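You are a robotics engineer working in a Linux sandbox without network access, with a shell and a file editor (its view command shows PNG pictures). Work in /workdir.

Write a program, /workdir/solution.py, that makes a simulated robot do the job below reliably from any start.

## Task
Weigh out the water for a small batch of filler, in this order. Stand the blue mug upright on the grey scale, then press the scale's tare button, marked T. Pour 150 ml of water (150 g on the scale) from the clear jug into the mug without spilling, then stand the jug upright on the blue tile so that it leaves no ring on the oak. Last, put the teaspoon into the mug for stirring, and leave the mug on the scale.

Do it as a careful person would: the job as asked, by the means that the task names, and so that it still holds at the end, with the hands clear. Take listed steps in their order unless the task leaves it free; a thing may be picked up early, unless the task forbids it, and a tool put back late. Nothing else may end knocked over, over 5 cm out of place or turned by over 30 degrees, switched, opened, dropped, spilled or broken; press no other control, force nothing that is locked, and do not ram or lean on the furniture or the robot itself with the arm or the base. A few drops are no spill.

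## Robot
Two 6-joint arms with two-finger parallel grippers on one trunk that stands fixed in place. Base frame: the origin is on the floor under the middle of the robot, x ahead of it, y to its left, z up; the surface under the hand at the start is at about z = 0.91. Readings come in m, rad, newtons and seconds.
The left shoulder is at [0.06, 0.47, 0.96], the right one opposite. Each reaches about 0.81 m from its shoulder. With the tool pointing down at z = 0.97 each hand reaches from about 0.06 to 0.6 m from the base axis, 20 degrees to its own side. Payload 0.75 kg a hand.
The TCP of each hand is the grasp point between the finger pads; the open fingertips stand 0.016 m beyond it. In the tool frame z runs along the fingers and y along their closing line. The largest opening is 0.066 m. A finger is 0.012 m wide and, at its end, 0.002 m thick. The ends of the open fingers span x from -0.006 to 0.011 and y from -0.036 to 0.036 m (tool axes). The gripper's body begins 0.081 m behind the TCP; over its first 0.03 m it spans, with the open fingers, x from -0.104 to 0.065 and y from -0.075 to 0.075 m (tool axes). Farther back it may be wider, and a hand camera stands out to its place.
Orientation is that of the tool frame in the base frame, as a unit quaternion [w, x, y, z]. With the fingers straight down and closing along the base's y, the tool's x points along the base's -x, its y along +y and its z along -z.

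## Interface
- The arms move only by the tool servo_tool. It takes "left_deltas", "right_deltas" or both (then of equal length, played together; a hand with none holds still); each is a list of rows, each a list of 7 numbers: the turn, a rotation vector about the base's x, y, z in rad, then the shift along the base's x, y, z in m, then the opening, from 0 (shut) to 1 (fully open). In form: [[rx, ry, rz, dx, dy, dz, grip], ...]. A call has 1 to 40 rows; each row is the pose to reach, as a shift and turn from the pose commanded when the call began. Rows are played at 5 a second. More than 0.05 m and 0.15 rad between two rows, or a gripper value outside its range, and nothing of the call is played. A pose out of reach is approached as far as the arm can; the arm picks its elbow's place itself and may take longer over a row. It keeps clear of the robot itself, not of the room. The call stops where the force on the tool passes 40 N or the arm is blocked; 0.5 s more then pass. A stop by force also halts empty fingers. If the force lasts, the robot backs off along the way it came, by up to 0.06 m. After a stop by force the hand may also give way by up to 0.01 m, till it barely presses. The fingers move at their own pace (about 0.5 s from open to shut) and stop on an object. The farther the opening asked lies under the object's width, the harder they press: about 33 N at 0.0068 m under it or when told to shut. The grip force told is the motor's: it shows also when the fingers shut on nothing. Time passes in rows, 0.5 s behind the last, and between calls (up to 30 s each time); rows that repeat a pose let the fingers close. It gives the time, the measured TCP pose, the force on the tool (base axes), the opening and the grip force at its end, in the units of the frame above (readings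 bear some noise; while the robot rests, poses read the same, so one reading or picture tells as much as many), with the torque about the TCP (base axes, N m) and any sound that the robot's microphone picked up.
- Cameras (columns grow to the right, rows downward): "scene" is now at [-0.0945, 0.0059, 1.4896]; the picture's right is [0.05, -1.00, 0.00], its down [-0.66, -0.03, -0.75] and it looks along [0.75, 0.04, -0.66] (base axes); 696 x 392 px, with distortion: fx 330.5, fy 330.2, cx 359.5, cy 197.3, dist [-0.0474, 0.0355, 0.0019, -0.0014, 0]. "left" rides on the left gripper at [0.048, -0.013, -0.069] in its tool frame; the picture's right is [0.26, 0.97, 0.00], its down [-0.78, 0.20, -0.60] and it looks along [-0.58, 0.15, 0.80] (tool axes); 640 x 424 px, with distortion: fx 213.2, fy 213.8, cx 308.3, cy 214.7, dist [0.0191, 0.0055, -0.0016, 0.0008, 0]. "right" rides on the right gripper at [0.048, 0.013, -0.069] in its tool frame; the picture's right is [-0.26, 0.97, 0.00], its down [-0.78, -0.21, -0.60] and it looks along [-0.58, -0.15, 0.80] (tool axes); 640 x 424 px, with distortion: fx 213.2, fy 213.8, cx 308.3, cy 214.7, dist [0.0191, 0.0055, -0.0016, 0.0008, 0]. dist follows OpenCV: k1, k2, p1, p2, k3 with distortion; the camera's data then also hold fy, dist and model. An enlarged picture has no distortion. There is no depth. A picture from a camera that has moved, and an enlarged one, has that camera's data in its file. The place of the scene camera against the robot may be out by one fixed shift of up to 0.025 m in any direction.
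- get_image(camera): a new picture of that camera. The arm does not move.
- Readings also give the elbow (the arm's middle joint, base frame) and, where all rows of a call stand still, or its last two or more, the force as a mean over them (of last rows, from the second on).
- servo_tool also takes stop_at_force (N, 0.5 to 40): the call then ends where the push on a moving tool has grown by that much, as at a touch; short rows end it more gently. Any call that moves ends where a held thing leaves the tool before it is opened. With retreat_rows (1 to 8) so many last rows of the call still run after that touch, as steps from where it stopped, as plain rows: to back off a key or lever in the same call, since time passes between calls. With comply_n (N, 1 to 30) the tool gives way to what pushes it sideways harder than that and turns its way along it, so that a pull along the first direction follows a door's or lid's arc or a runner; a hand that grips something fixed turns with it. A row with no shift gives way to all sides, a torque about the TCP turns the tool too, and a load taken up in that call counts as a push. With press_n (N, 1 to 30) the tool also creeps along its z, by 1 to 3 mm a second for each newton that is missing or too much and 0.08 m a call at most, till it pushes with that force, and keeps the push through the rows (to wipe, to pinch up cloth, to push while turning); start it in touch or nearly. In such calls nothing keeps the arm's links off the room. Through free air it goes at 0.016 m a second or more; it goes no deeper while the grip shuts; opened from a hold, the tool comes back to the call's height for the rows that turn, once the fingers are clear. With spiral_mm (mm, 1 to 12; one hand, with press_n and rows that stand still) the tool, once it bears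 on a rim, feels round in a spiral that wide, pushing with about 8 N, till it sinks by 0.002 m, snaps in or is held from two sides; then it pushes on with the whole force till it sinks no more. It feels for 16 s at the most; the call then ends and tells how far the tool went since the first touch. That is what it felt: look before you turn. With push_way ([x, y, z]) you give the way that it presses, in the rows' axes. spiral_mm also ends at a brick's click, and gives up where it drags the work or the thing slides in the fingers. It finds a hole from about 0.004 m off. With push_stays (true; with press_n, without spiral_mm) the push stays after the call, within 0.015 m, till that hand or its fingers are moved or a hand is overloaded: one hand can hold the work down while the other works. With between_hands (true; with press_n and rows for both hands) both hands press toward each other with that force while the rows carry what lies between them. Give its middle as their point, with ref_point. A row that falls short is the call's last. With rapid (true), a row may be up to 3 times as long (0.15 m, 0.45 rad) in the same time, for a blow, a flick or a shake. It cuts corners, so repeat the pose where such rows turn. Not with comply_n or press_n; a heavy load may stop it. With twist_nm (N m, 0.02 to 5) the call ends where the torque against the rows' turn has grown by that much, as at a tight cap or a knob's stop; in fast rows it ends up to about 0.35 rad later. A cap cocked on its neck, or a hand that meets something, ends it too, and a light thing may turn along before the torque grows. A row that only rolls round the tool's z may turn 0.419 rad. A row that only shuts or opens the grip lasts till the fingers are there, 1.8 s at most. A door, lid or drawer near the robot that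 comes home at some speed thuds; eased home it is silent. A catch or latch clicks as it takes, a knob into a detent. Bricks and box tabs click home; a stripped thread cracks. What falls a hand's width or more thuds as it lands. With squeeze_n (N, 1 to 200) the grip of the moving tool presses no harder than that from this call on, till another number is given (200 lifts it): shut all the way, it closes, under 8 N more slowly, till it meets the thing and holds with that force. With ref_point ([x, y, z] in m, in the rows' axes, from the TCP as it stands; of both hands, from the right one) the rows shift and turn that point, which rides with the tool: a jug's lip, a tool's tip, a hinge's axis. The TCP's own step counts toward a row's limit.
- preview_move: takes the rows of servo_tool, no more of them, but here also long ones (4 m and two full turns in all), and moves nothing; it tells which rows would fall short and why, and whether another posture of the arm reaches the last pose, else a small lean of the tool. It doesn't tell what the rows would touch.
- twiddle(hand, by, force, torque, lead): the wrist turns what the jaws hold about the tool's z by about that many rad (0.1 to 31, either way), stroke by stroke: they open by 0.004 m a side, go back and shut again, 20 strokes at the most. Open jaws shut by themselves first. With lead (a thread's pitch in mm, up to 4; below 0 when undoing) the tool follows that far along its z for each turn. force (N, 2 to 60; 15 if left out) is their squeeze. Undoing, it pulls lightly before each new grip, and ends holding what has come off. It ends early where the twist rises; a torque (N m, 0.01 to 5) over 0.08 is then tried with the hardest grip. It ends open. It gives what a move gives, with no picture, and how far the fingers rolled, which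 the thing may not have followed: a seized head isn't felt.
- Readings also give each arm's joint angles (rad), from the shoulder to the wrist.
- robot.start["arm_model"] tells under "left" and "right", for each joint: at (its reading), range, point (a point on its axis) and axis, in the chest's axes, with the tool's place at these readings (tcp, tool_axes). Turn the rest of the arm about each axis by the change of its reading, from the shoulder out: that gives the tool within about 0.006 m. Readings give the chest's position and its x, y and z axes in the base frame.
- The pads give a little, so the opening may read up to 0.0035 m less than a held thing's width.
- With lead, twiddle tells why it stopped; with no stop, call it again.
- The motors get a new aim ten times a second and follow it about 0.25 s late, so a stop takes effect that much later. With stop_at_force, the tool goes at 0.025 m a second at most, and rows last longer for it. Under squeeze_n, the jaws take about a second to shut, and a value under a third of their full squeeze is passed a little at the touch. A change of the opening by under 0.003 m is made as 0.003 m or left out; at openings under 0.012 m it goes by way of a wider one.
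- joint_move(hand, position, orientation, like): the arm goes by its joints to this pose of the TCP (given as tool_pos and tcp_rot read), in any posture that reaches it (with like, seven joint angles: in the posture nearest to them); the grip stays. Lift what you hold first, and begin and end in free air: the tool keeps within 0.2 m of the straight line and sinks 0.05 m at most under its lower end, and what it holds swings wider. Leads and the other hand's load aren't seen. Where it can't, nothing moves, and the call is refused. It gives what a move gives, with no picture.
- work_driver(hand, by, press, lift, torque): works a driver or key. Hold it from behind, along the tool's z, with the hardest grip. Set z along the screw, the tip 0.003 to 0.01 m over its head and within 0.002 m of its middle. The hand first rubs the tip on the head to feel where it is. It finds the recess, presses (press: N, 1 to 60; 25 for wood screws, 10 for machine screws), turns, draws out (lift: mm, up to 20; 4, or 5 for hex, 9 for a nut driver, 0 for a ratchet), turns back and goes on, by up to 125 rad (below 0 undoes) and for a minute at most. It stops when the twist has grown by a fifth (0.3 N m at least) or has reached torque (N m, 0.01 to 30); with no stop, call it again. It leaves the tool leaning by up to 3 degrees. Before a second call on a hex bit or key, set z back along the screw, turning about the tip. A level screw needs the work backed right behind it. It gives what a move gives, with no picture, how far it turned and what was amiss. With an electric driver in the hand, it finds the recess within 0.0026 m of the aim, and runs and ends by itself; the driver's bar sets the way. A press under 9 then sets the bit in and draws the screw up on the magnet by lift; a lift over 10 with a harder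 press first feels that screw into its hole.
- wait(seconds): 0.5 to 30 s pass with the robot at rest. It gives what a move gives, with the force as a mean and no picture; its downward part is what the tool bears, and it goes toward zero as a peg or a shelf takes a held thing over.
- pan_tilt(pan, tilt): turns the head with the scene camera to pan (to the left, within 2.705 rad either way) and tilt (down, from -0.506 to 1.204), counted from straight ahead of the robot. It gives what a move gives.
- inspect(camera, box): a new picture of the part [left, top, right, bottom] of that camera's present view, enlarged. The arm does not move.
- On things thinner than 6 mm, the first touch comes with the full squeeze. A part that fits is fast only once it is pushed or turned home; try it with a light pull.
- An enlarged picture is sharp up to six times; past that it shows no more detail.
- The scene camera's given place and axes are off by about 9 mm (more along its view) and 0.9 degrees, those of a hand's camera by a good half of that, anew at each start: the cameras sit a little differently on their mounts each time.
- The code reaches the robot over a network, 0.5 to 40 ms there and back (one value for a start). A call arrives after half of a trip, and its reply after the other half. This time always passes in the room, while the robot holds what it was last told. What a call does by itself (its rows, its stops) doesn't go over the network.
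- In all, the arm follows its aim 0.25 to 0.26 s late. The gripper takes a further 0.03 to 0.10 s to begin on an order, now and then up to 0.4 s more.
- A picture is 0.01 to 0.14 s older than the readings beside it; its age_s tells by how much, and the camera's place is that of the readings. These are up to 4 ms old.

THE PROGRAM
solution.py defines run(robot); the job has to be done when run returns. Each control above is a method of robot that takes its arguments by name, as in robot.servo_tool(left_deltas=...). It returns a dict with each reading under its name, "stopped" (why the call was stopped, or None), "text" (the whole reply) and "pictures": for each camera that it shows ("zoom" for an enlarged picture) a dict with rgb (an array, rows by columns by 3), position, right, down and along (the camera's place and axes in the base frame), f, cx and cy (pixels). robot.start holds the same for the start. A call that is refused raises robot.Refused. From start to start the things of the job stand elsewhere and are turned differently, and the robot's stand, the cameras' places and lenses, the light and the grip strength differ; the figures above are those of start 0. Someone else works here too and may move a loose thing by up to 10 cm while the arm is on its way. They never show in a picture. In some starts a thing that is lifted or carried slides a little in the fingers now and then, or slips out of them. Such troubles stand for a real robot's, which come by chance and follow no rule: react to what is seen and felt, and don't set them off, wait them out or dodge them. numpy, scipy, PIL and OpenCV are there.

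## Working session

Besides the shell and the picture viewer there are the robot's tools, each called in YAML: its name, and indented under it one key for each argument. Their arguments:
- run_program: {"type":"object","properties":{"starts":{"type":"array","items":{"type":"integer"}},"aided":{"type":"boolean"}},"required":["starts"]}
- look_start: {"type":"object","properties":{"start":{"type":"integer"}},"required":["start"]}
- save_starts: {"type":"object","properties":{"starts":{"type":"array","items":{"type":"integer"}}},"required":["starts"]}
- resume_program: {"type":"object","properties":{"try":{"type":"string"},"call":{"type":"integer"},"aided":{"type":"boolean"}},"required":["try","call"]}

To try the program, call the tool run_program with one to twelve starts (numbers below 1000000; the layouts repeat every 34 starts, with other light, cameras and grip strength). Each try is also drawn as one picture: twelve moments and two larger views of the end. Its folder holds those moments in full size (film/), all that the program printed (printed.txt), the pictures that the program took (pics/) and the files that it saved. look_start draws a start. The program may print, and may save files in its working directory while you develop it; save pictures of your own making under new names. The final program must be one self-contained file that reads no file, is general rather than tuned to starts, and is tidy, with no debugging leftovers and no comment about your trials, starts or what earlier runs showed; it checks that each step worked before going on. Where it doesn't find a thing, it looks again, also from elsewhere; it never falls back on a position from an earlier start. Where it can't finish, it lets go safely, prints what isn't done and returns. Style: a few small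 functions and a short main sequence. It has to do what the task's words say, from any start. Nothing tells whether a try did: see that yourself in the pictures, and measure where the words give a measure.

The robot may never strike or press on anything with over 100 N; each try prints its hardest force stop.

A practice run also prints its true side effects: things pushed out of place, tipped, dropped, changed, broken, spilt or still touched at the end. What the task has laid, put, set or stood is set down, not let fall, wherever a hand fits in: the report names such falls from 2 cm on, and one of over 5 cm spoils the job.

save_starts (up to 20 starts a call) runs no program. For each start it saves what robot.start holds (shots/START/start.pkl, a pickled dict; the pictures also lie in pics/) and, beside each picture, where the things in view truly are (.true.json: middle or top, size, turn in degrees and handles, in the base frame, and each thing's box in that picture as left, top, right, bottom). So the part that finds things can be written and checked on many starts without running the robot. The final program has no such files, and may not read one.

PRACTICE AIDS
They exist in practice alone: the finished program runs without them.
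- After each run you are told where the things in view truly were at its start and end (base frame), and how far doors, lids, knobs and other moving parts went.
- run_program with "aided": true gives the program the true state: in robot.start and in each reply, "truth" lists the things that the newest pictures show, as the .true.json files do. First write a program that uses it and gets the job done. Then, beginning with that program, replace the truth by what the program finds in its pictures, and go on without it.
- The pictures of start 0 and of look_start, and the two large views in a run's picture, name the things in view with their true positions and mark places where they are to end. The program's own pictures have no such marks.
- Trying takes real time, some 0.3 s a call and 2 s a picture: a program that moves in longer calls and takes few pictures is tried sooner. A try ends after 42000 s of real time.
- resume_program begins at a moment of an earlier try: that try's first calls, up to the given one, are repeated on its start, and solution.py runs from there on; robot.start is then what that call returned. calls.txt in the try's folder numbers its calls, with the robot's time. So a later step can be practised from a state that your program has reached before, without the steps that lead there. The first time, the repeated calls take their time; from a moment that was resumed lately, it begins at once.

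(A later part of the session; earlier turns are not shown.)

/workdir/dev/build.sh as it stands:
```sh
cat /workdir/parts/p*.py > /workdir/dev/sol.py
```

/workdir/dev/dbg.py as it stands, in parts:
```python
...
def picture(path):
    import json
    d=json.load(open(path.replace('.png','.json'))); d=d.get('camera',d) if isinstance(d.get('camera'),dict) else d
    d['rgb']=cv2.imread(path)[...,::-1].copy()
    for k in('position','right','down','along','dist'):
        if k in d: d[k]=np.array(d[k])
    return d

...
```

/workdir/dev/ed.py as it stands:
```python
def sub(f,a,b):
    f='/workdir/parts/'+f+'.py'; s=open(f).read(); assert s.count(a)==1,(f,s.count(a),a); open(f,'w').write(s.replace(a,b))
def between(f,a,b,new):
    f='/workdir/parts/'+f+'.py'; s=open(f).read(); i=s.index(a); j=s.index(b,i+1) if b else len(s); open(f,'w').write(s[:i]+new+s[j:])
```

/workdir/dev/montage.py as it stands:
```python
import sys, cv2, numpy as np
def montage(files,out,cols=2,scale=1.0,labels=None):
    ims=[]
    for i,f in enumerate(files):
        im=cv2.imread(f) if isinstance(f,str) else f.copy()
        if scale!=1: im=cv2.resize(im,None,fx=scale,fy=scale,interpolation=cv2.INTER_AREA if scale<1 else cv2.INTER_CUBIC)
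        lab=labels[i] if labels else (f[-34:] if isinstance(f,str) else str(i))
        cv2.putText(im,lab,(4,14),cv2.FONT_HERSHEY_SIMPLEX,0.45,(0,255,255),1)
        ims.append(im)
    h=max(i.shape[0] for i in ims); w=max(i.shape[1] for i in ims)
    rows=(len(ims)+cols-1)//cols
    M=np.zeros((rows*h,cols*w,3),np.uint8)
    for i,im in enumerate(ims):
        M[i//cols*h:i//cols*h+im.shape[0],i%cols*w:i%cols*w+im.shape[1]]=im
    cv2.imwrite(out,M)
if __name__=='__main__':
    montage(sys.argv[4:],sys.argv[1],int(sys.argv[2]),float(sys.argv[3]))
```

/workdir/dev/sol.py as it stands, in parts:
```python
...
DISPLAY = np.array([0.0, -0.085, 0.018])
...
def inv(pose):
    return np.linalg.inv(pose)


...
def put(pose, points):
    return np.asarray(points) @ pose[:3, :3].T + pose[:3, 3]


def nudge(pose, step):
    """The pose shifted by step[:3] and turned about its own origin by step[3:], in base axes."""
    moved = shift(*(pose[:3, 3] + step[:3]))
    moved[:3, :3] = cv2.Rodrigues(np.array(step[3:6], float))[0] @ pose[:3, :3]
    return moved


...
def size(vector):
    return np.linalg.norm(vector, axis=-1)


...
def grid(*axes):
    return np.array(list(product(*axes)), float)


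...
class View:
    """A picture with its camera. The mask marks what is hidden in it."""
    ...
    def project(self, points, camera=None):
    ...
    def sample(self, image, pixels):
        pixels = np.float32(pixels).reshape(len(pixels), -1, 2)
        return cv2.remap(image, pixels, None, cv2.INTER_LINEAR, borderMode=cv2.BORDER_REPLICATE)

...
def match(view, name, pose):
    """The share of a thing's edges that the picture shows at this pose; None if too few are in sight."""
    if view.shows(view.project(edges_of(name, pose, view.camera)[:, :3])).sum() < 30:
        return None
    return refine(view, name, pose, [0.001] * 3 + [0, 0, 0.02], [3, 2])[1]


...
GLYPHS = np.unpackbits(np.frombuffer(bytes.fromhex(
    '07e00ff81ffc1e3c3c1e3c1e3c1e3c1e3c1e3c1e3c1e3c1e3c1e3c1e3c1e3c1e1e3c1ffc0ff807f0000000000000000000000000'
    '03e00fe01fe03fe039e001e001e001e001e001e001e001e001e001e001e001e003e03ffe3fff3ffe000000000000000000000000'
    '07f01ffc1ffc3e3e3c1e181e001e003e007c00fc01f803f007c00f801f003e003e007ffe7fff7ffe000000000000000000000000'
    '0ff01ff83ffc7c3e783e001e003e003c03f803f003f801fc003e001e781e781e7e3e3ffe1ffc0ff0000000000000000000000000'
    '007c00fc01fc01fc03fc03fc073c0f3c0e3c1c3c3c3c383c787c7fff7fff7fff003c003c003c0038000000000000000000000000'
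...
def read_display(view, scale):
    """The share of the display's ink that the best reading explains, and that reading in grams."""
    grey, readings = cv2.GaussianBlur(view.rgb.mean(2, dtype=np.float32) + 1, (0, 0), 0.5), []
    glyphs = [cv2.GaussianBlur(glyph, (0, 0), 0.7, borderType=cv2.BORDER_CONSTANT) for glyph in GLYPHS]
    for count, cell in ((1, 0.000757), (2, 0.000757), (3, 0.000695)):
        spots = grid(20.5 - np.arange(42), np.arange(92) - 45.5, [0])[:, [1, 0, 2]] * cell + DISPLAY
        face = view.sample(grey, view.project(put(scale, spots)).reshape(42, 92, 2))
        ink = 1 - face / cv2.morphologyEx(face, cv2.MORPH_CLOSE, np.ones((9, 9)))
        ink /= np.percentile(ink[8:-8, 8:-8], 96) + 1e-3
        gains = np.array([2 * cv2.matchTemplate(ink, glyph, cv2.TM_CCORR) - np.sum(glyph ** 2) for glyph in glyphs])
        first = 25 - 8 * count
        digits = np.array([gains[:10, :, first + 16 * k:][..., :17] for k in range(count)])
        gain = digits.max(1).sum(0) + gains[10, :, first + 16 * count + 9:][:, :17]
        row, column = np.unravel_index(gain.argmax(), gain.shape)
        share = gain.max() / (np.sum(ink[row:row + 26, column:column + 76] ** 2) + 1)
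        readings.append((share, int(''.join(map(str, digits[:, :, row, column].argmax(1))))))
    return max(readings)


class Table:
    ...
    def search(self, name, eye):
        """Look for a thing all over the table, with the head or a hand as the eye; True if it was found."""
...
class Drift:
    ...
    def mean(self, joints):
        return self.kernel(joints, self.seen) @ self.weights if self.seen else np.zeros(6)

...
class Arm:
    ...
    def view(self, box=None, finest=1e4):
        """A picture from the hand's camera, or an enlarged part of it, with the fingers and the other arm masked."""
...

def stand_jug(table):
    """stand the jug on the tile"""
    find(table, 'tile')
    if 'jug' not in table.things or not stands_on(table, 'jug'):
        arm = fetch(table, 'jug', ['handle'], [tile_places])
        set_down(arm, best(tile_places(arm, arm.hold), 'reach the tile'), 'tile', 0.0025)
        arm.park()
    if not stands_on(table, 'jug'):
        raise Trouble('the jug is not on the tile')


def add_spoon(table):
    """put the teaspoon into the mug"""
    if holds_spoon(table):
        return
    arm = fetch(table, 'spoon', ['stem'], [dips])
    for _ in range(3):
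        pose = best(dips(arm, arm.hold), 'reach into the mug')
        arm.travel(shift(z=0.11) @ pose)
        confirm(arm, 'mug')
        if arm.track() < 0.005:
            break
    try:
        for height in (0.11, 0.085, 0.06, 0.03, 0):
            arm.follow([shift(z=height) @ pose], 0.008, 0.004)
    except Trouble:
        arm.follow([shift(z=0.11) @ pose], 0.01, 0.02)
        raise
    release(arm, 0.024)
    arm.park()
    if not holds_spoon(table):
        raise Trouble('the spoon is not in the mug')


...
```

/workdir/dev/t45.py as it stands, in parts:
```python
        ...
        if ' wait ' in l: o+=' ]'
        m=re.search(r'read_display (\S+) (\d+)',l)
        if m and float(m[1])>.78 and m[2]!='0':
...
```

View /workdir/dev/m1.png

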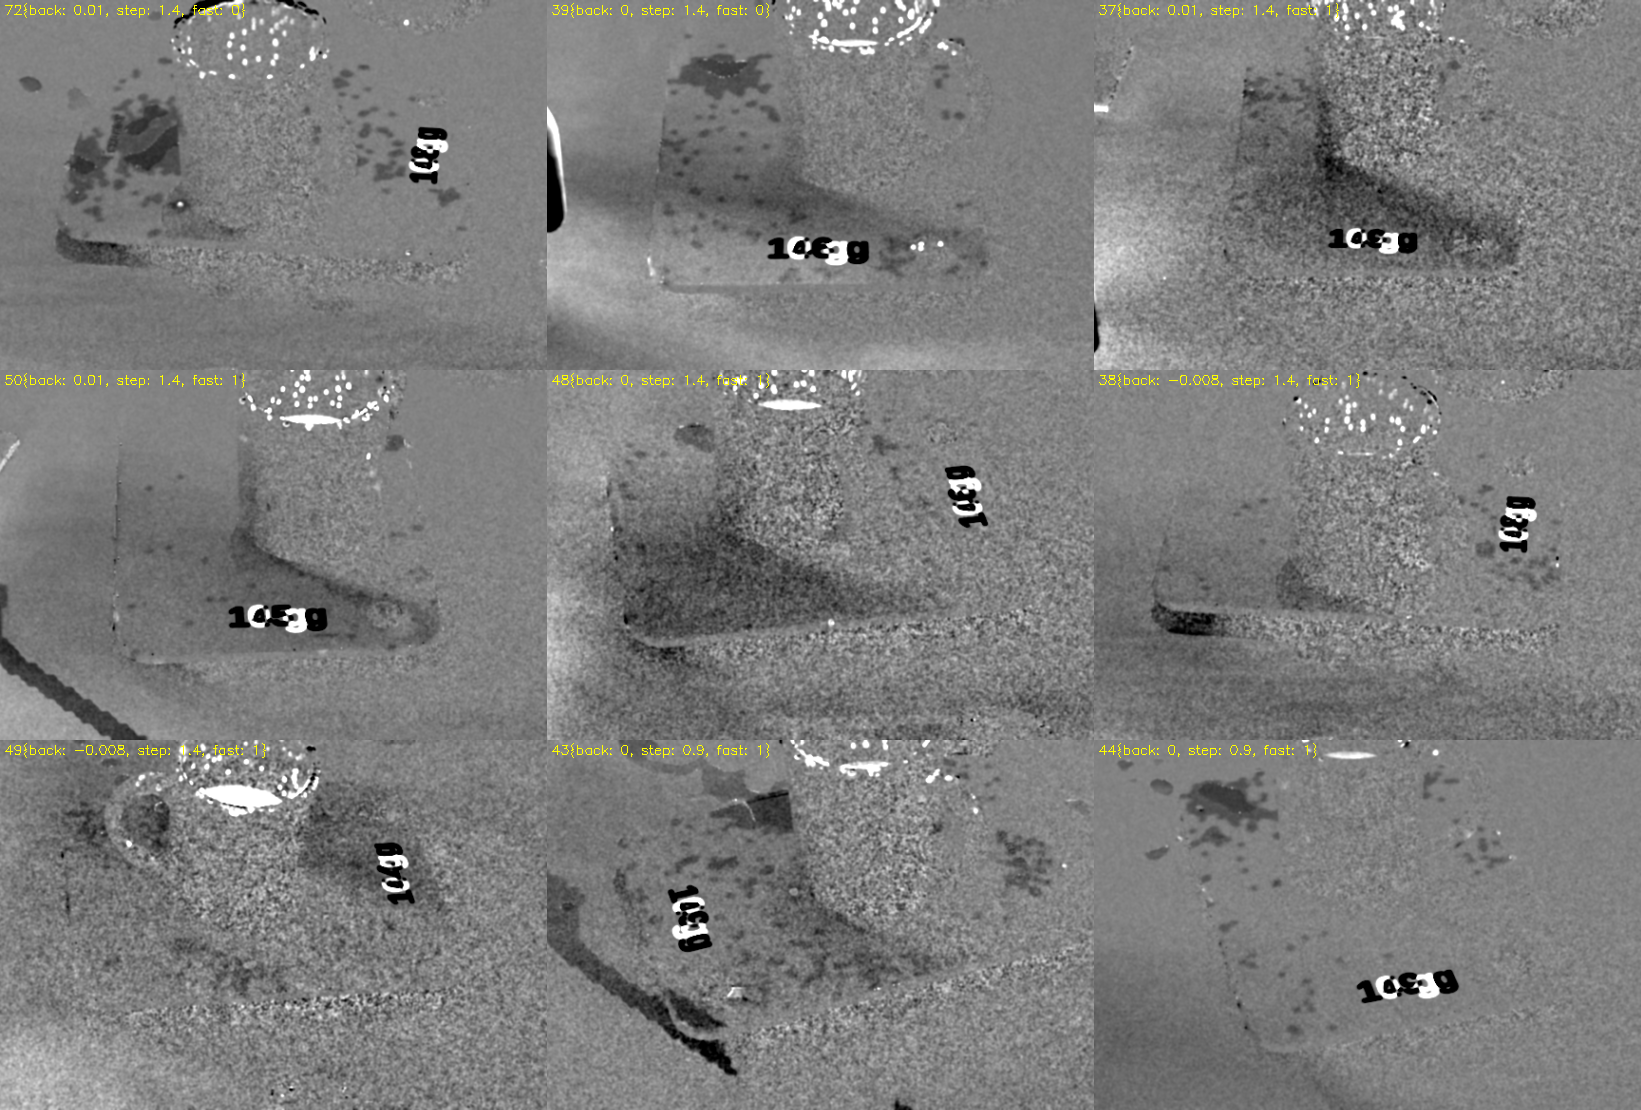

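```bash
cd /workdir; for s in 45 47; do echo == $s; tail -14 runs/035_start$s/log.txt | cut -c1-150; done; echo == 46; awk '/>> take jug/,0' runs/035_start46/log.txt | grep -v "inspect\|get_image" | cut -c1-150; for s in 45 47; do ls runs/035_start$s/pics/*.png | tail -7 | xargs -n1 basename | tr '\n' ' '; done; cat $(ls runs/035_start45/pics/*zoom.json | tail -1) | tr -d ' \n'; grep SEQ runs/035_start{37,38,48,49,50}/log.txt | sed 's/(\([0-9.]*\), 0), //g'
```

```text
== 45
171 servo_tool t195.2 l n2 p[ 588.3  122.7 1066.6] F[ 18.7 -13.2   0.2] w4.8 H[-4 -1 33] t34 f982
172 servo_tool t195.9 l n1 p[ 588.1  122.1 1071. ] F[ 19.7 -15.7  -2.2] w4.8 H[-4 -1 32] t36 f987
173 inspect right
   -- read_display 0.76 0
174 inspect scene
   -- read_display 0.24 735
175 inspect left
   -- read_display 0.25 0
176 inspect right
   -- read_display 0.75 0
177 inspect scene
   -- read_display 0.26 775
178 inspect left
   -- read_display 0.09 0
== 47
302 inspect right
303 wait t279.0
304 inspect left
   -- read_display 0.45 140
305 inspect scene
   -- read_display 0.44 149
306 inspect right
   -- read_display 0.28 14
307 inspect left
   -- read_display 0.40 140
308 inspect scene
   -- read_display 0.44 149
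309 inspect right
   -- read_display 0.28 14
== 46
   >> take jug
105 servo_tool t125.0 l n21 p[ 315.4  426.2 1054.7] F[8.7 5.4 3.6] w40.1
106 servo_tool t125.8 l n1 p[ 316.8  426.5 1051. ] F[-3.2  2.3  6.4] w40.1
   -- register  n270 [0.3 1.5 2.2 8.3 2.3 0.5]
   -- match jug 0.71
   -- match jug 0.56
   -- spin jug (423 319 910 y135 t0) (423 319 910 y135 t0)
109 servo_tool t128.6 l n7 p[ 364.8  381.4 1030.5] F[-11.    0.3  -2.6] w40.1
110 servo_tool t129.3 l n1 p[ 364.7  379.1 1027.6] F[-1.6  2.4  4.6] w40.1
   -- register  n217 [ 1.5  1.3  1.   0.5  4.  -4. ]
   -- match jug 0.74
   -- match jug 0.61
113 servo_tool t131.3 l n4 p[377.7 366.4 998.1] F[0.1 2.5 6.4] w40.1
114 servo_tool t132.0 l n1 p[378.6 366.3 999.5] F[ 1.3 -2.1  6.3] w40.1
   -- register  n187 [-0.4 -0.5  0.6  4.3  1.4 -0.2]
   -- match jug 0.72
   -- match jug 0.67
117 servo_tool t133.6 l n1 p[378.1 366.2 999.4] F[ 1.4 -2.8  4. ] w7.0
118 servo_tool t134.8 l n3 p[ 381.7  366.5 1031.2] F[  3.2  -2.4 -13.5] w7.0 H[12  6 40] t1 f942
119 servo_tool t135.7 l n1 p[ 378.   367.6 1022.5] F[-1.9  1.2  1. ] w7.0 H[13  5 40] t1 f932
   -- register  n162 [-0.4 -1.  -1.6 -2.6 -2.6  1.5]
   -- register ['jug'] n93 [  0.8   0.4   0.2  -1.5   7.6 -27.8]
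   -- register ['jug'] n97 [   0.9    0.3    0.1 -178.9 -166.8  -22.4]
   -- register ['jug'] n80 [   1.1    1.     1.2 -338.9 -306.1   10.9]
   -- register ['jug'] n0 [   0.5   -5.8   -0.9 -215.7 -158.8   17.1]
   -- track 2 (422 320 934 y134 t0) ERR [-2.7 -0.8  0.7] yaw 135 tilt 1
   -- match mug 0.63
   -- locate mug (576 -45 928 y-140 t0) 0.64
   -- update mug True (576 -45 928 y-140 t0)
124 servo_tool t147.2 r n40 p[ 590.7 -148.1 1052. ] F[-29.6  -7.4  -3.3] w65.9
125 servo_tool t148.2 r n2 p[ 594.4 -140.8 1045.8] F[-31.3  -8.1  -2.1] w65.9
   -- register  n107 [ -8.    4.8   1.  -10.    4.1 -22.1]
127 servo_tool t149.8 l n3 p[ 408.6  334.3 1030.5] F[-10.8   1.5  -0.7] w10.1 H[32  4 31] t23 f908
193_scene.png 196_zoom.png 197_zoom.png 198_zoom.png 199_zoom.png 200_zoom.png 201_zoom.png 327_zoom.png 329_zoom.png 330_zoom.png 331_zoom.png 332_zoom.png 333_zoom.png 334_zoom.png {"position":[0.5281,0.1816,1.0612],"right":[0.5994,0.6729,0.4337],"down":[-0.3937,-0.2239,0.8915],"along":[0.6969,-0.7051,0.1307],"f":681.7,"cx":586.9,"cy":667.9,"age_s":0.028}runs/035_start37/log.txt:   SEQ [(284.3, 9), (285.1, 19), (285.8, 28), (286.6, 40), (287.4, 57), (288.2, 68), (288.9, 80), (289.7, 93), (290.5, 107), (291.3, 119), (292.1, 130), (292.9, 143)]
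runs/035_start38/log.txt:   SEQ [(293.6, 4), (294.4, 13), (295.1, 22), (295.9, 35), (296.7, 45), (297.4, 60), (298.2, 72), (299.1, 89), (299.9, 99), (300.7, 111), (301.4, 122), (302.2, 134)]
runs/035_start48/log.txt:   SEQ [(178.8, 4), (179.6, 13), (180.4, 24), (181.2, 35), (182.0, 48), (182.8, 59), (183.6, 72), (184.4, 87), (185.2, 98), (186.1, 110), (186.8, 123), (187.7, 136)]
runs/035_start49/log.txt:   SEQ [(245.4, 8), (246.2, 18), (246.9, 28), (247.7, 40), (248.4, 54), (249.2, 68), (249.9, 82), (250.7, 95), (251.5, 107), (252.2, 123), (253.0, 134)]
runs/035_start50/log.txt:   SEQ [(214.0, 3), (214.8, 14), (215.6, 25), (216.3, 38), (217.1, 49), (217.8, 61), (218.6, 74), (219.3, 87), (220.1, 100), (220.9, 111), (221.6, 123), (222.4, 138)]
```

```bash
cd /workdir; A=runs/035_start45/pics; B=runs/035_start47/pics; python dev/montage.py dev/m1.png 3 0.75 $A/196_zoom.png $A/197_zoom.png $A/199_zoom.png $B/329_zoom.png $B/330_zoom.png $B/331_zoom.png runs/035_start46/film/10*.png runs/035_start46/film/11*.png runs/035_start47/film/11*.png; grep read_display runs/035_start45/log.txt | awk '{printf "%s:%s ",$3,$4}'; echo; grep -B1 read_display runs/035_start47/log.txt | grep -v '^--' | awk '/inspect/{printf "%s ",substr($3,1,1)} /read_disp/{printf "%s:%s, ",$3,$4}'
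```

```text
0.29:535 0.25:735 0.95:0 0.76:0 0.24:735 0.25:0 0.75:0 0.26:775 0.09:0 
s 0.97:0, r 0.65:70, s -0.46:7, l 0.93:0, l 0.96:0, l 0.95:0, l 0.98:0, l 0.95:0, l 0.96:0, l 0.94:0, l 0.93:0, l 0.94:0, l 0.94:0, l 0.97:6, l 0.94:21, l 0.95:37, l 0.94:54, l 0.94:77, l 0.94:95, l 0.80:116, l 0.78:136, r 0.27:1, s 0.90:138, s 0.26:153, l 0.92:153, l 0.93:149, l 0.89:149, l 0.45:140, s 0.44:149, r 0.28:14, l 0.40:140, s 0.44:149, r 0.28:14, 
```

View /workdir/dev/m1.png

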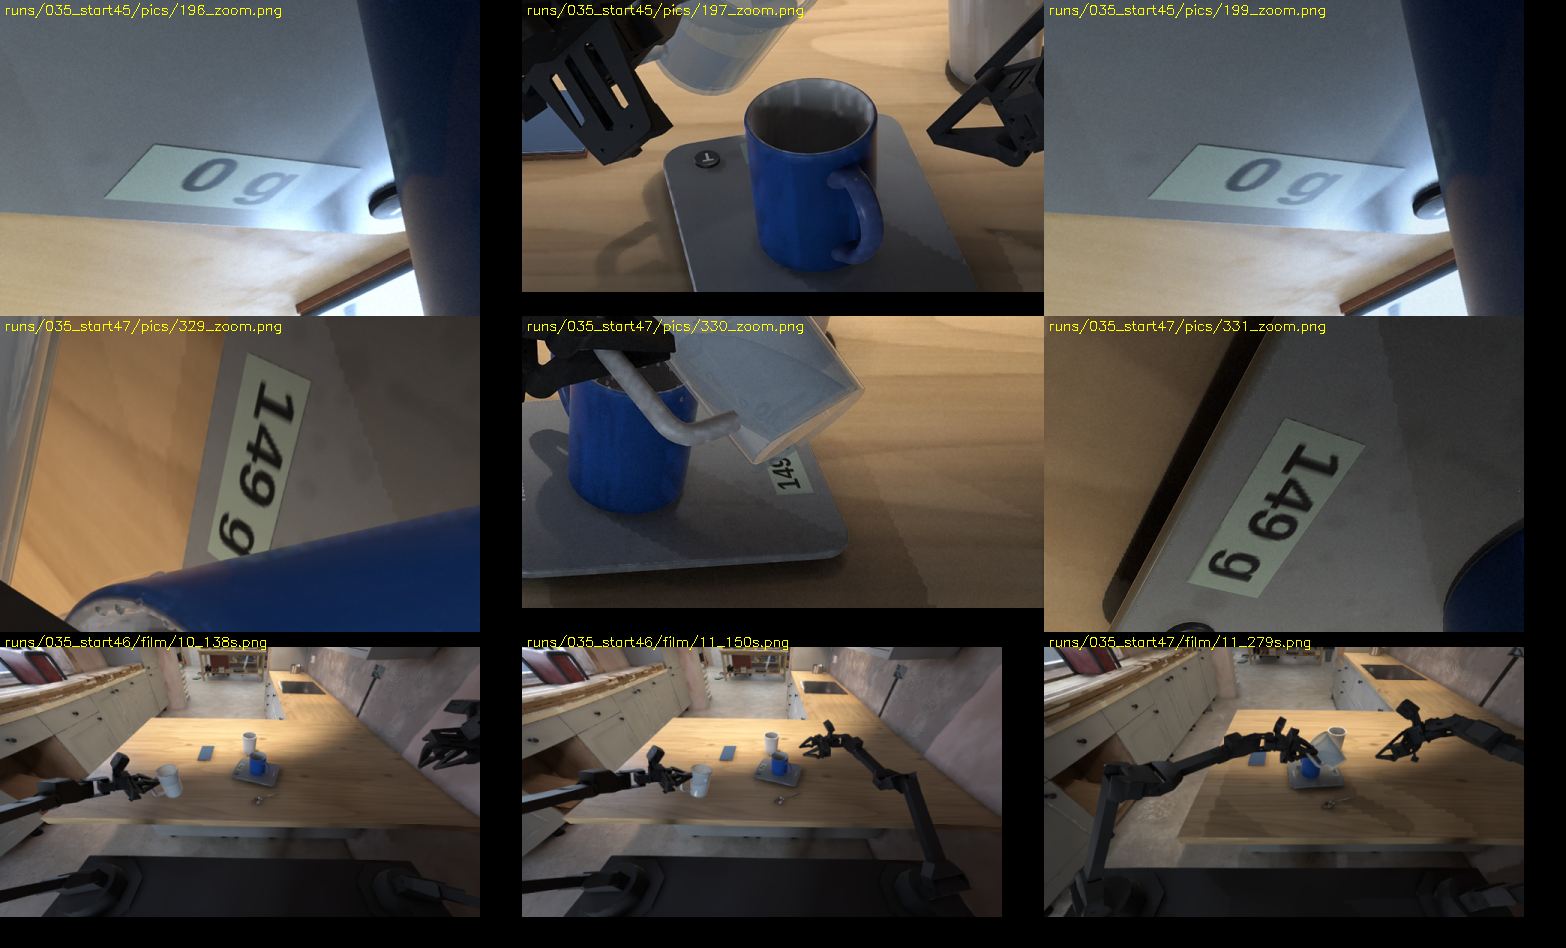

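```bash
cd /workdir; ls runs/035_start46 runs/035_start46/pics | tail -22 | tr '\n' ' '; tail -3 runs/035_start46/calls.txt; awk '/>> post_lookout/{c++} c>=1' runs/035_start47/log.txt | head -8 | cut -c1-140; python - <<'E'
import cv2
im=cv2.imread('runs/035_start46/film.png'); print(im.shape)
a=im[600:,:]; b=cv2.resize(im[720:860,170:420],None,fx=4,fy=4,interpolation=cv2.INTER_CUBIC)
import numpy as np
M=np.zeros((a.shape[0]+b.shape[0],a.shape[1],3),np.uint8); M[:a.shape[0]]=a; M[a.shape[0]:,:b.shape[1]]=b
cv2.imwrite('dev/m1.png',M)
E
```

```text
123_zoom.json 123_zoom.png 124_left.json 124_left.png 127_zoom.json 127_zoom.png 128_left.json 128_left.png 131_zoom.json 131_zoom.png 132_left.json 132_left.png 137_left.json 137_left.png 138_zoom.json 138_zoom.png 139_scene.json 139_scene.png 140_zoom.json 140_zoom.png 144_right.json 144_right.png 125 148.2 s servo_tool
126 148.2 s get_image
127 149.8 s servo_tool
(1000, 1280, 3)
```

View /workdir/dev/m1.png

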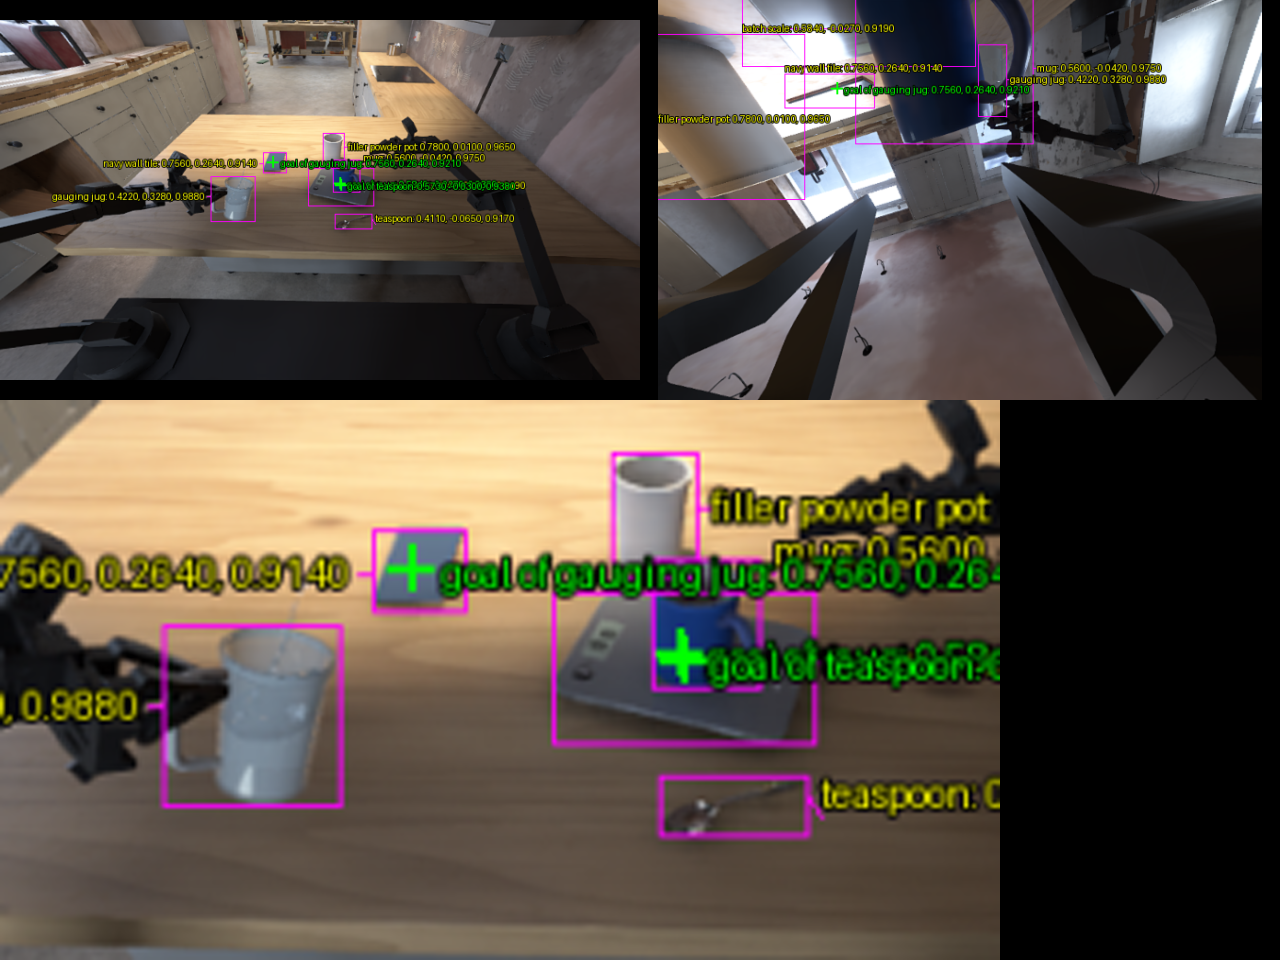

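```bash
cd /workdir; grep -n "get_image right" -B3 -A1 runs/035_start47/log.txt | tail -6 | cut -c1-140; ls runs/035_start47/pics/*right.png | tail -2; grep -l read_display dev/t*.py; for s in 37 43; do echo == $s; awk '/== STEP stand the mug/,/== STEP tare/' runs/035_start$s/log.txt | grep -E "H\[|>>|STOP" | cut -c1-150 | awk '{ if ($2=="servo_tool") {printf "%s %s ",$1,$3; for(i=1;i<=NF;i++) if ($i ~ /^w[0-9]/) {for(j=i;j<=NF;j++) printf "%s ",$j}; print ""} else print}' | head -42 | paste - - - ; done
```

```text
--
385-   -- locate mug (548 -77 928 y37 t0) 0.65
386-   -- update mug True (548 -77 928 y37 t0)
387-207 servo_tool t231.4 r n17 p[ 441.1 -301.  1113. ] F[ 2.9 -0.8  8.2] w66.0
388:208 get_image right
389-   -- register  n158 [ 0.9  1.9  1.  -5.7 10.4  0.5]
runs/035_start47/pics/131_right.png
runs/035_start47/pics/231_right.png
dev/t27.py
dev/t45.py
== 37
   >> take mug	47 t60.8 w8.3 H[-12 6 35] t0 f935 	48 t61.6 w8.3 H[-13 6 36] t0 f931 
   >> set_down scale	52 t64.5 w8.3 H[-12 6 36] t0 f958 	53 t65.6 w10.7 H[20 5 39] t47 f904 
   >> recover	   >> put_back	58 t69.5 w9.7 H[21 5 41] t50 f924 
   >> set_down	62 t72.4 w9.7 H[21 5 40] t47 f950 	63 t73.5 w9.7 H[22 6 39] t37 f958 
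64 t74.8 w9.7 H[28 8 39] t26 f969 	65 t75.9 w10.0 H[35 13 34] t25 f973 	66 t77.0 w9.5 H[36 18 31] t22 f968 
67 t78.2 w9.5 H[34 20 32] t17 f955 	68 t79.3 w9.5 H[36 22 32] t16 f905 	69 t80.0 w9.5 H[30 22 37] t12 f905 
70 t80.7 w9.5 H[29 23 38] t10 f906 	71 t81.4 w9.2 H[26 23 39] t9 f906 	72 t82.1 w9.2 H[26 22 39] t9 f906 
73 t82.8 w9.2 H[26 22 39] t9 f906 	77 t85.5 w9.2 H[24 22 41] t9 f906 	78 t86.2 w9.2 H[25 23 40] t9 f906 
79 t86.9 w9.2 H[23 23 40] t8 f907 	80 t87.7 w9.2 H[23 23 40] t8 f907 	81 t88.4 w9.2 H[22 23 41] t8 f908 
82 t89.1 w9.2 H[22 22 42] t7 f908 	83 t89.8 w9.2 H[21 23 41] t7 f910 	84 t90.5 w9.2 H[21 22 42] t7 f911 
85 t91.2 w9.2 H[21 22 41] t7 f913 	   >> release	   >> take mug
114 t118.8 w9.2 H[ 2 7 43] t1 f937 	115 t119.6 w9.2 H[ 2 7 43] t1 f930 	   >> set_down scale
119 t122.6 w9.2 H[ 1 6 43] t0 f957 	120 t123.7 w9.2 H[ 1 6 43] t1 f958 	121 t124.8 w9.2 H[ 1 7 44] t1 f958 
122 t126.0 w9.2 H[ 0 7 44] t1 f957 	123 t127.1 w9.2 H[-1 8 44] t2 f954 	124 t128.2 w9.0 H[-2 7 44] t2 f952 
== 43
   >> turn_handle mug	   >> take mug	53 t73.3 w0.0 H[ 31 -44 76] t0 f910 STOP stopped in row 3 (right hand): the held thing left th 
   >> recover	   >> release	   >> turn_handle mug
   >> take mug	85 t111.0 w5.6 H[ 12 -49 43] t2 f931 	86 t111.7 w5.6 H[ 11 -49 43] t2 f929 
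   >> set_down	90 t114.7 w5.6 H[ 11 -48 43] t2 f926 	91 t115.8 w5.6 H[ 11 -48 42] t1 f928 
92 t116.9 w5.6 H[ 11 -47 42] t1 f929 	93 t118.0 w5.6 H[ 11 -46 42] t1 f931 	94 t119.1 w5.6 H[ 11 -46 43] t0 f932 
95 t120.2 w5.6 H[ 11 -46 42] t1 f944 	96 t121.4 w5.6 H[ 12 -46 42] t1 f948 	97 t122.5 w5.6 H[ 12 -46 42] t1 f947 
98 t123.7 w5.6 H[ 12 -46 42] t1 f947 	99 t124.4 w5.6 H[ 13 -46 41] t1 f927 	100 t125.1 w5.6 H[ 12 -46 42] t1 f927 
101 t125.8 w5.6 H[ 12 -46 42] t1 f931 	105 t128.2 w5.6 H[ 12 -46 42] t2 f925 	106 t128.9 w5.6 H[ 13 -46 42] t2 f921 
107 t129.6 w5.6 H[ 13 -46 42] t2 f912 	108 t130.3 w5.6 H[ 13 -46 42] t2 f909 	109 t131.0 w5.6 H[ 12 -46 41] t2 f910 
   >> release	   >> take mug	129 t160.5 w9.2 H[ 1 0 44] t2 f930 
   >> set_down scale	133 t163.2 w11.8 H[29 1 48] t35 f905 	   >> recover
   >> put_back	138 t167.2 w11.8 H[29 1 48] t35 f929 	139 t168.0 w11.8 H[28 1 47] t35 f927 
   >> set_down	143 t170.7 w11.8 H[29 0 48] t26 f932 	144 t171.8 w11.8 H[32 1 46] t20 f927 
145 t172.9 w11.8 H[32 1 45] t10 f928 	146 t174.0 w11.8 H[33 1 45] t5 f930 	147 t174.7 w11.8 H[33 1 46] t4 f926 
```

```bash
cd /workdir; cat dev/t27.py | head -40; cat dev/ed.py
```

```text
from dbg import *
import copy,time
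from fake import *
sh=pickle.load(open('/workdir/runs/015_start10/shots.pkl','rb'))
lab=[300]*3+[0]*19+[6,14,27,44,49,52,61,63,67,95,98,106,117,129,148,156,161,168,166]
rng=np.random.default_rng(0)
for blur,noise,d,yaw in((0,0,0,0),(1.5,4,.003,0.02),(2.5,6,.003,.03),(3.2,8,.003,.05)):
    bad=[];S=[];t0=time.time()
    for (_,v,P),l in list(zip(sh,lab))[1:]:
        v=copy.copy(v)
        if blur: v.rgb=np.uint8(np.clip(cv2.GaussianBlur(v.rgb.astype(np.float32),(0,0),blur)+rng.normal(0,noise,v.rgb.shape),0,255))
        s,g=read_display(v,P@shift(*DISPLAY)@shift(*rng.uniform(-d,d,2))@rot('z',yaw*rng.choice([-1,1]))@shift(*-DISPLAY)); S.append(s)
        if g!=l: bad.append((l,g,round(float(s),2)))
    print(blur,'min %.2f mean %.2f'%(min(S),np.mean(S)),bad,'%.3fs'%((time.time()-t0)/40))
M=pickle.load(open('maps.pkl','rb')); o=[]
for run,m in zip(RUNS,M):
    t=Table(Fake(run)); t.correction=m['corr']; t.face(); P=m['things']['scale']; o.append('%s:%.2f %d'%(m['name'],*read_display(t.zoom(display_corners(P,.01),finest=1e4),P)))
print(o)
for d in pickle.load(open('../runs/016_start10/D.pkl','rb')): print(d['tag'],[(k,'%.2f %d'%read_display(d[k],d['things']['scale'])) for k in('head','own','wit') if d[k]])
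def sub(f,a,b):
    f='/workdir/parts/'+f+'.py'; s=open(f).read(); assert s.count(a)==1,(f,s.count(a),a); open(f,'w').write(s.replace(a,b))
def between(f,a,b,new):
    f='/workdir/parts/'+f+'.py'; s=open(f).read(); i=s.index(a); j=s.index(b,i+1) if b else len(s); open(f,'w').write(s[:i]+new+s[j:])
```

```bash
cd /workdir; cat > dev/t48.py <<'E'
# collect display pictures
import sys,glob,re,os; sys.path.insert(0,'/workdir/dev')
import dbg,pickle
from sol import *
out=[]
for r in sorted(glob.glob('/workdir/runs/03[45]_*')):
    ck=[c for c in('add_spoon','stand_jug','pour','tare') if os.path.exists(f'{r}/ck_{c}.pkl')]
    t=pickle.load(open(f'{r}/ck_{ck[0]}.pkl','rb'))[0]; S=t.things['scale']
    pics=sorted(f for f in glob.glob(r+'/pics/*.png') if not os.path.basename(f).startswith('000')); k=-1; n=0
    for l in open(r+'/log.txt'):
        m=re.match(r'\d+ (inspect|get_image) (\w+)',l)
        if m: k+=1; cam=m[2]
        m=re.search(r'read_display (\S+) (\d+)',l)
        if m:
            n+=1; s,g=float(m[1]),int(m[2])
            if s>.88 and n%(7 if g==0 else 3): continue
            p=dbg.picture(pics[k]); assert 'zoom' in pics[k]
            v=View(p,2500)
            if cam=='scene': v.camera=t.correction@v.camera
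            else:
                d=put(inv(v.camera),put(S,DISPLAY)); want=np.r_[(v.extent/2-v.centre)/v.focal,1]
                v.camera=v.camera@nudge(np.eye(4),np.r_[0,0,0,np.cross(want/size(want),d/size(d))])
            v.colour=None; out.append((r[-11:]+' '+os.path.basename(pics[k])[:3]+cam[0],s,g,v,S))
print(len(out)); pickle.dump(out,open('/workdir/dev/displays.pkl','wb'))
E
python dev/t48.py; cat > dev/t49.py <<'E'
import sys,time; sys.path.insert(0,'/workdir/dev')
import pickle,sol
from sol import *
def new(view, scale):
    grey, readings = cv2.GaussianBlur(view.rgb.mean(2, dtype=np.float32) + 1, (0, 0), 0.5), []
    glyphs = [cv2.GaussianBlur(glyph, (0, 0), 0.7, borderType=cv2.BORDER_CONSTANT) for glyph in GLYPHS]
    for count, cell in ((1, 0.000757), (2, 0.000757), (3, 0.000695)):
        spots = np.dstack(np.meshgrid(np.arange(116) - 57.5, 32.5 - np.arange(66), 0)) * cell + DISPLAY
        face = view.sample(grey, view.project(put(scale, spots)))
        ink = 1 - face / cv2.morphologyEx(face, cv2.MORPH_CLOSE, np.ones((9, 9)))
        darkest = cv2.blur(cv2.dilate(ink, np.ones((15, 13))), (7, 7))
        ink /= 0.93 * np.maximum(darkest, 0.4 * darkest[20:-20, 30:-30].max() + 0.01)
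        gains = np.array([2 * cv2.matchTemplate(ink, glyph, cv2.TM_CCORR) - np.sum(glyph ** 2) for glyph in glyphs])
        first = 25 - 8 * count
        digits = np.array([gains[:10, :, first + 16 * k:][..., :41] for k in range(count)])
        gain = digits.max(1).sum(0) + gains[10, :, first + 16 * count + 9:][:, :41]
        row, column = np.unravel_index(gain.argmax(), gain.shape)
        share = gain.max() / (np.sum(ink[row:row + 26, column:column + 76] ** 2) + 1)
        readings.append((share, int(''.join(map(str, digits[:, :, row, column].argmax(1))))))
    return max(readings)
D=pickle.load(open('/workdir/dev/displays.pkl','rb')); t0=time.time(); A=[]
f=new if len(sys.argv)<2 else sol.read_display
for n,s,g,v,S in D:
    a=f(v,S)
    if s>.88: A.append(a[0])
    if (s<=.88 and max(a[0],s)>.6) or (s>.88 and(a[1]!=g or a[0]<.85)): print(n,s,g,'-> %.2f %d'%a)
print((time.time()-t0)/len(D),np.percentile(A,[0,5,50]))
E
python dev/t49.py
```

```text
221
034_start35 218r 0.88 0 -> 0.79 0
034_start35 220r 0.87 0 -> 0.80 0
034_start35 222r 0.87 0 -> 0.80 0
034_start35 224r 0.86 0 -> 0.80 0
034_start35 226r 0.86 0 -> 0.80 0
034_start35 228r 0.87 0 -> 0.79 0
034_start35 230r 0.88 0 -> 0.80 0
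034_start35 232r 0.88 0 -> 0.81 0
034_start35 234r 0.88 0 -> 0.81 0
034_start35 236r 0.87 0 -> 0.81 0
034_start35 238r 0.87 0 -> 0.81 0
034_start35 240r 0.86 0 -> 0.81 0
034_start35 242r 0.86 0 -> 0.81 0
034_start35 245r 0.85 0 -> 0.80 0
034_start35 247r 0.83 0 -> 0.81 0
034_start35 249r 0.82 0 -> 0.82 0
034_start35 251r 0.81 0 -> 0.82 0
034_start35 254r 0.67 15 -> 0.68 15
035_start45 196r 0.76 0 -> 0.50 1
035_start45 199r 0.75 0 -> 0.51 1
035_start47 266r 0.65 70 -> 0.54 0
035_start47 296l 0.94 21 -> 0.84 21
035_start47 305l 0.94 77 -> 0.83 77
035_start47 312l 0.8 116 -> 0.71 116
035_start47 315l 0.78 136 -> 0.69 136
035_start47 326l 0.89 149 -> 0.81 149
035_start47 329l 0.45 140 -> 0.79 149
035_start47 332l 0.4 140 -> 0.80 149
0.007609960720010473 [0.81035978 0.92521082 0.95180655]
```

```bash
cd /workdir; cat > dev/t50.py <<'E'
import sys,time; sys.path.insert(0,'/workdir/dev')
import pickle,sol
from sol import *
from montage import montage
D=pickle.load(open('/workdir/dev/displays.pkl','rb')); IM=[];L=[]
for n,s,g,view,scale in D:
    if n[4:] in('start35 218r','start35 254r','start45 196r','start47 266r','start47 315l','start47 331r','start47 316r','start47 330s'):
        spots = np.dstack(np.meshgrid(np.arange(116*3)/3 - 57.5, 32.5 - np.arange(66*3)/3, 0)) * .000757 + DISPLAY
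        IM.append(view.sample(view.rgb,view.project(put(scale,spots)))[...,::-1]); L.append(n+' %.2f %d'%(s,g))
montage(IM,'/workdir/dev/m1.png',4,1,L)
E
python dev/t50.py
```

```text
(no output)
```

View /workdir/dev/m1.png

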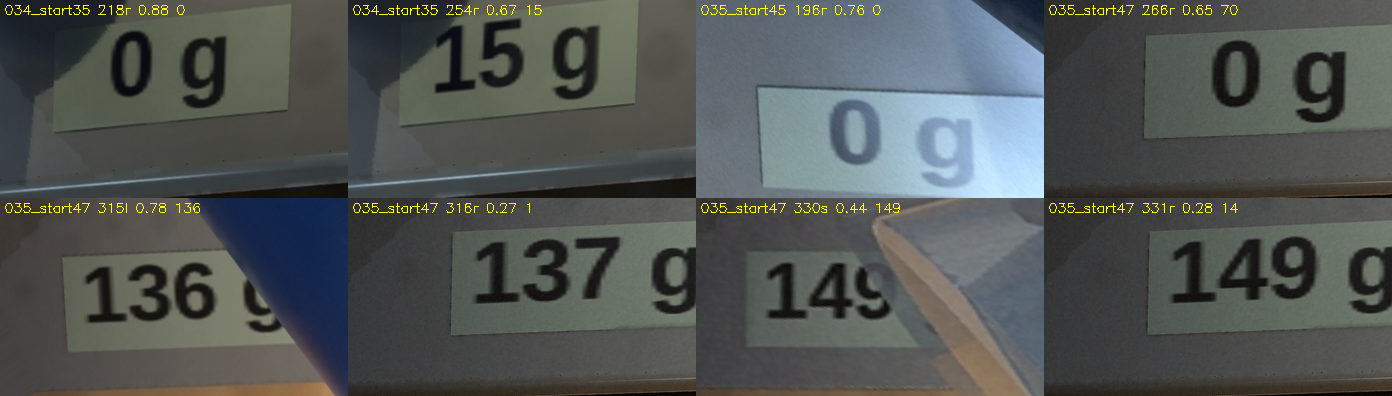

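```bash
cd /workdir; python - <<'E'
import sys; sys.path.insert(0,'dev')
import dbg,pickle
from sol import *
for f in('231_right','266_zoom','316_zoom','331_zoom'):
    p=dbg.picture('runs/035_start47/pics/%s.png'%f); print(f,np.array(p['position'])*1000,np.array(p['along'])*1000,p['f'],p['cx'],p['cy'])
t=pickle.load(open('runs/035_start47/ck_tare.pkl','rb'))[0]
a=t.arms[1]; print(a.side,1000*a.mount[:3,3],a.mount[:3,2]*1000)
v=View(dbg.picture('runs/035_start47/pics/231_right.png'))
print(t.things['scale'][:3,3]*1000)
E
grep -n "update scale\|search scale" runs/035_start47/log.txt; sed -n 380,392p runs/035_start47/log.txt | cut -c1-130
```

```text
231_right [ 374.9 -353.8 1128.6] [ 775.3  614.4 -146.1] 213.2 308.3 214.7
266_zoom [ 375.  -352.9 1124.4] [ 773.5  615.  -153.2] 1285.0 336.9 1035.3
316_zoom [ 375.2 -352.7 1123.9] [ 773.2  615.1 -154.2] 1285.0 336.9 1035.3
331_zoom [ 375.3 -352.6 1123.7] [ 773.2  615.  -154.8] 1285.0 336.9 1035.3
right [ 42.2  15.4 -67. ] [-579.4 -148.2  801.5]
[553.7 -95.3 910. ]
10:   -- search scale (558 -96 923 y5 t0)
59:   -- update scale True (554 -95 910 y6 t0)
95:   -- update scale True (554 -95 910 y6 t0)
123:   -- update scale True (554 -95 910 y6 t0)
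214:   -- update scale True (554 -95 910 y6 t0)
   -- register ['jug'] n0 [  -0.    -6.5   -1.2 -166.5   68.2    8.2]
205 get_image scene
   -- track 6 (509 181 932 y77 t1) ERR [ 1.   3.3 -3.3] yaw 81 tilt 1
206 inspect scene
   -- match mug 0.64
   -- locate mug (548 -77 928 y37 t0) 0.65
   -- update mug True (548 -77 928 y37 t0)
207 servo_tool t231.4 r n17 p[ 441.1 -301.  1113. ] F[ 2.9 -0.8  8.2] w66.0
208 get_image right
   -- register  n158 [ 0.9  1.9  1.  -5.7 10.4  0.5]
209 servo_tool t233.1 l n3 p[ 491.5  238.2 1077.9] F[ -1.5  -1.3 -12. ] w5.4 H[ 6  1 41] t1 f989
210 servo_tool t234.2 l n3 p[ 472.9  246.5 1136.5] F[ -1.3  -0.9 -11.7] w5.4 H[ 6  1 41] t1 f1047
211 servo_tool t235.3 l n3 p[ 466.6  203.  1137.7] F[22.  -4.1  4.2] w5.4 H[ 6  1 42] t1 f1048
```

View /workdir/runs/035_start47/pics/231_right.png

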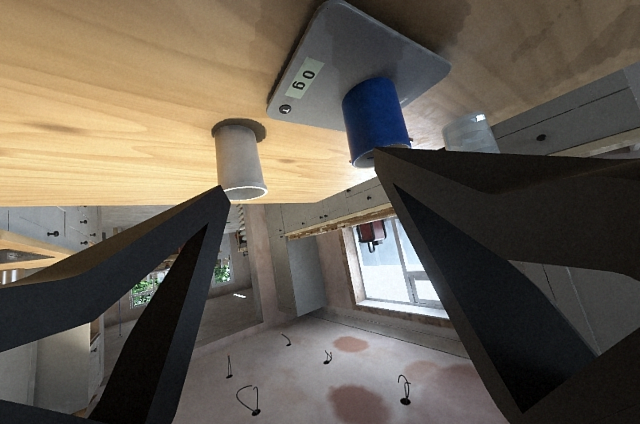

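```bash
cd /workdir; python - <<'E'
import sys; sys.path.insert(0,'dev')
import pickle,sol
t=pickle.load(open('runs/035_start47/ck_tare.pkl','rb'))[0]
print([k for k in t.arms[0].reply], [k for k in t.arms[1].reply]==[k for k in t.arms[0].reply], list(t.arms[0].reply['pictures']))
from ed import *
between('p3',"        spots = grid(20.5","        row, column",'''        spots = np.dstack(np.meshgrid(np.arange(104) - 51.5, 26.5 - np.arange(54), 0)) * cell + DISPLAY
        face = view.sample(grey, view.project(put(scale, spots)))
        ink = 1 - face / cv2.morphologyEx(face, cv2.MORPH_CLOSE, np.ones((9, 9)))
        ink /= np.percentile(ink[14:-14, 14:-14], 96) + 1e-3
        overlap = np.array([cv2.matchTemplate(ink, glyph, cv2.TM_CCORR) for glyph in glyphs])
        contrast = np.clip(overlap / full, 0.45, 1.2)
        gains, first = contrast * (2 * overlap - contrast * full), 25 - 8 * count
        digits = np.array([gains[:10, :, first + 16 * k:][..., :29] for k in range(count)])
        gain = digits.max(1).sum(0) + gains[10, :, first + 16 * count + 9:][:, :29]
''')
sub('p3',"for glyph in GLYPHS]\n","for glyph in GLYPHS]\n    full = np.sum(np.square(glyphs), (1, 2), keepdims=True)\n")
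E
sh dev/build.sh; python dev/t49.py sol; cd dev; python t27.py 2>&1 | cut -c1-900
```

```text
['stopped', 'text', 'time', 'left_tool_pos', 'left_tcp_rot', 'left_force', 'left_moment', 'left_grip_width', 'left_grip_force', 'left_joint angles', 'left_elbow', 'right_tool_pos', 'right_tcp_rot', 'right_force', 'right_moment', 'right_grip_width', 'right_grip_force', 'right_joint angles', 'right_elbow', "left joints allow a turn about the tool's z of", 'chest position', 'chest axes', 'head pan, tilt', 'truth', 'pictures'] False []
034_start35 218r 0.88 0 -> 0.79 0
034_start35 220r 0.87 0 -> 0.80 0
034_start35 222r 0.87 0 -> 0.80 0
034_start35 224r 0.86 0 -> 0.80 0
034_start35 226r 0.86 0 -> 0.80 0
034_start35 228r 0.87 0 -> 0.80 0
034_start35 230r 0.88 0 -> 0.80 0
034_start35 232r 0.88 0 -> 0.81 0
034_start35 234r 0.88 0 -> 0.81 0
034_start35 236r 0.87 0 -> 0.82 0
034_start35 238r 0.87 0 -> 0.82 0
034_start35 240r 0.86 0 -> 0.82 0
034_start35 242r 0.86 0 -> 0.82 0
034_start35 245r 0.85 0 -> 0.81 0
034_start35 247r 0.83 0 -> 0.81 0
034_start35 249r 0.82 0 -> 0.82 0
034_start35 251r 0.81 0 -> 0.82 0
034_start35 254r 0.67 15 -> 0.69 15
035_start45 196r 0.76 0 -> 0.61 0
035_start45 199r 0.75 0 -> 0.61 0
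035_start47 266r 0.65 70 -> 0.57 93
035_start47 296l 0.94 21 -> 0.84 21
035_start47 305l 0.94 77 -> 0.83 77
035_start47 312l 0.8 116 -> 0.79 116
035_start47 315l 0.78 136 -> 0.80 136
035_start47 319s 0.26 153 -> 0.81 155
035_start47 326l 0.89 149 -> 0.82 149
035_start47 329l 0.45 140 -> 0.80 149
035_start47 330s 0.44 149 -> 0.81 149
035_start47 332l 0.4 140 -> 0.81 149
035_start47 333s 0.44 149 -> 0.81 149
0.006256346249472502 [0.81746554 0.9267356  0.95444882]
0 min 0.93 mean 0.94 [] 0.006s
1.5 min 0.89 mean 0.92 [] 0.019s
2.5 min 0.77 mean 0.81 [] 0.020s
3.2 min 0.64 mean 0.70 [(300, 360, 0.68), (106, 166, 0.68), (168, 166, 0.68)] 0.020s
['0:0.96 0', '1:0.96 0', '2:0.93 0', '4:0.93 0', '5:0.95 0', '6:0.95 0', '8:0.94 0', '9:0.91 0', '10:0.94 0', '11:0.96 0', '12:0.94 0', '13:0.95 0', '14:0.96 0', '15:0.95 0', '16:0.95 0', '17:0.97 0', '18:0.94 0', '19:0.96 0', '37:0.95 0', '41:0.95 0']
lifted [('head', '0.29 994'), ('own', '0.06 777')]
over [('head', '0.95 0'), ('own', '0.62 7'), ('wit', '0.81 0')]
tilt0.30 [('head', '0.32 2'), ('own', '0.56 4'), ('wit', '0.81 0')]
tilt0.60 [('head', '0.33 85'), ('own', '0.75 0'), ('wit', '0.80 0')]
tilt0.85 [('head', '0.39 57'), ('own', '0.93 0'), ('wit', '0.81 0')]
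tile [('head', '-47.52 7'), ('own', '0.22 75')]
```

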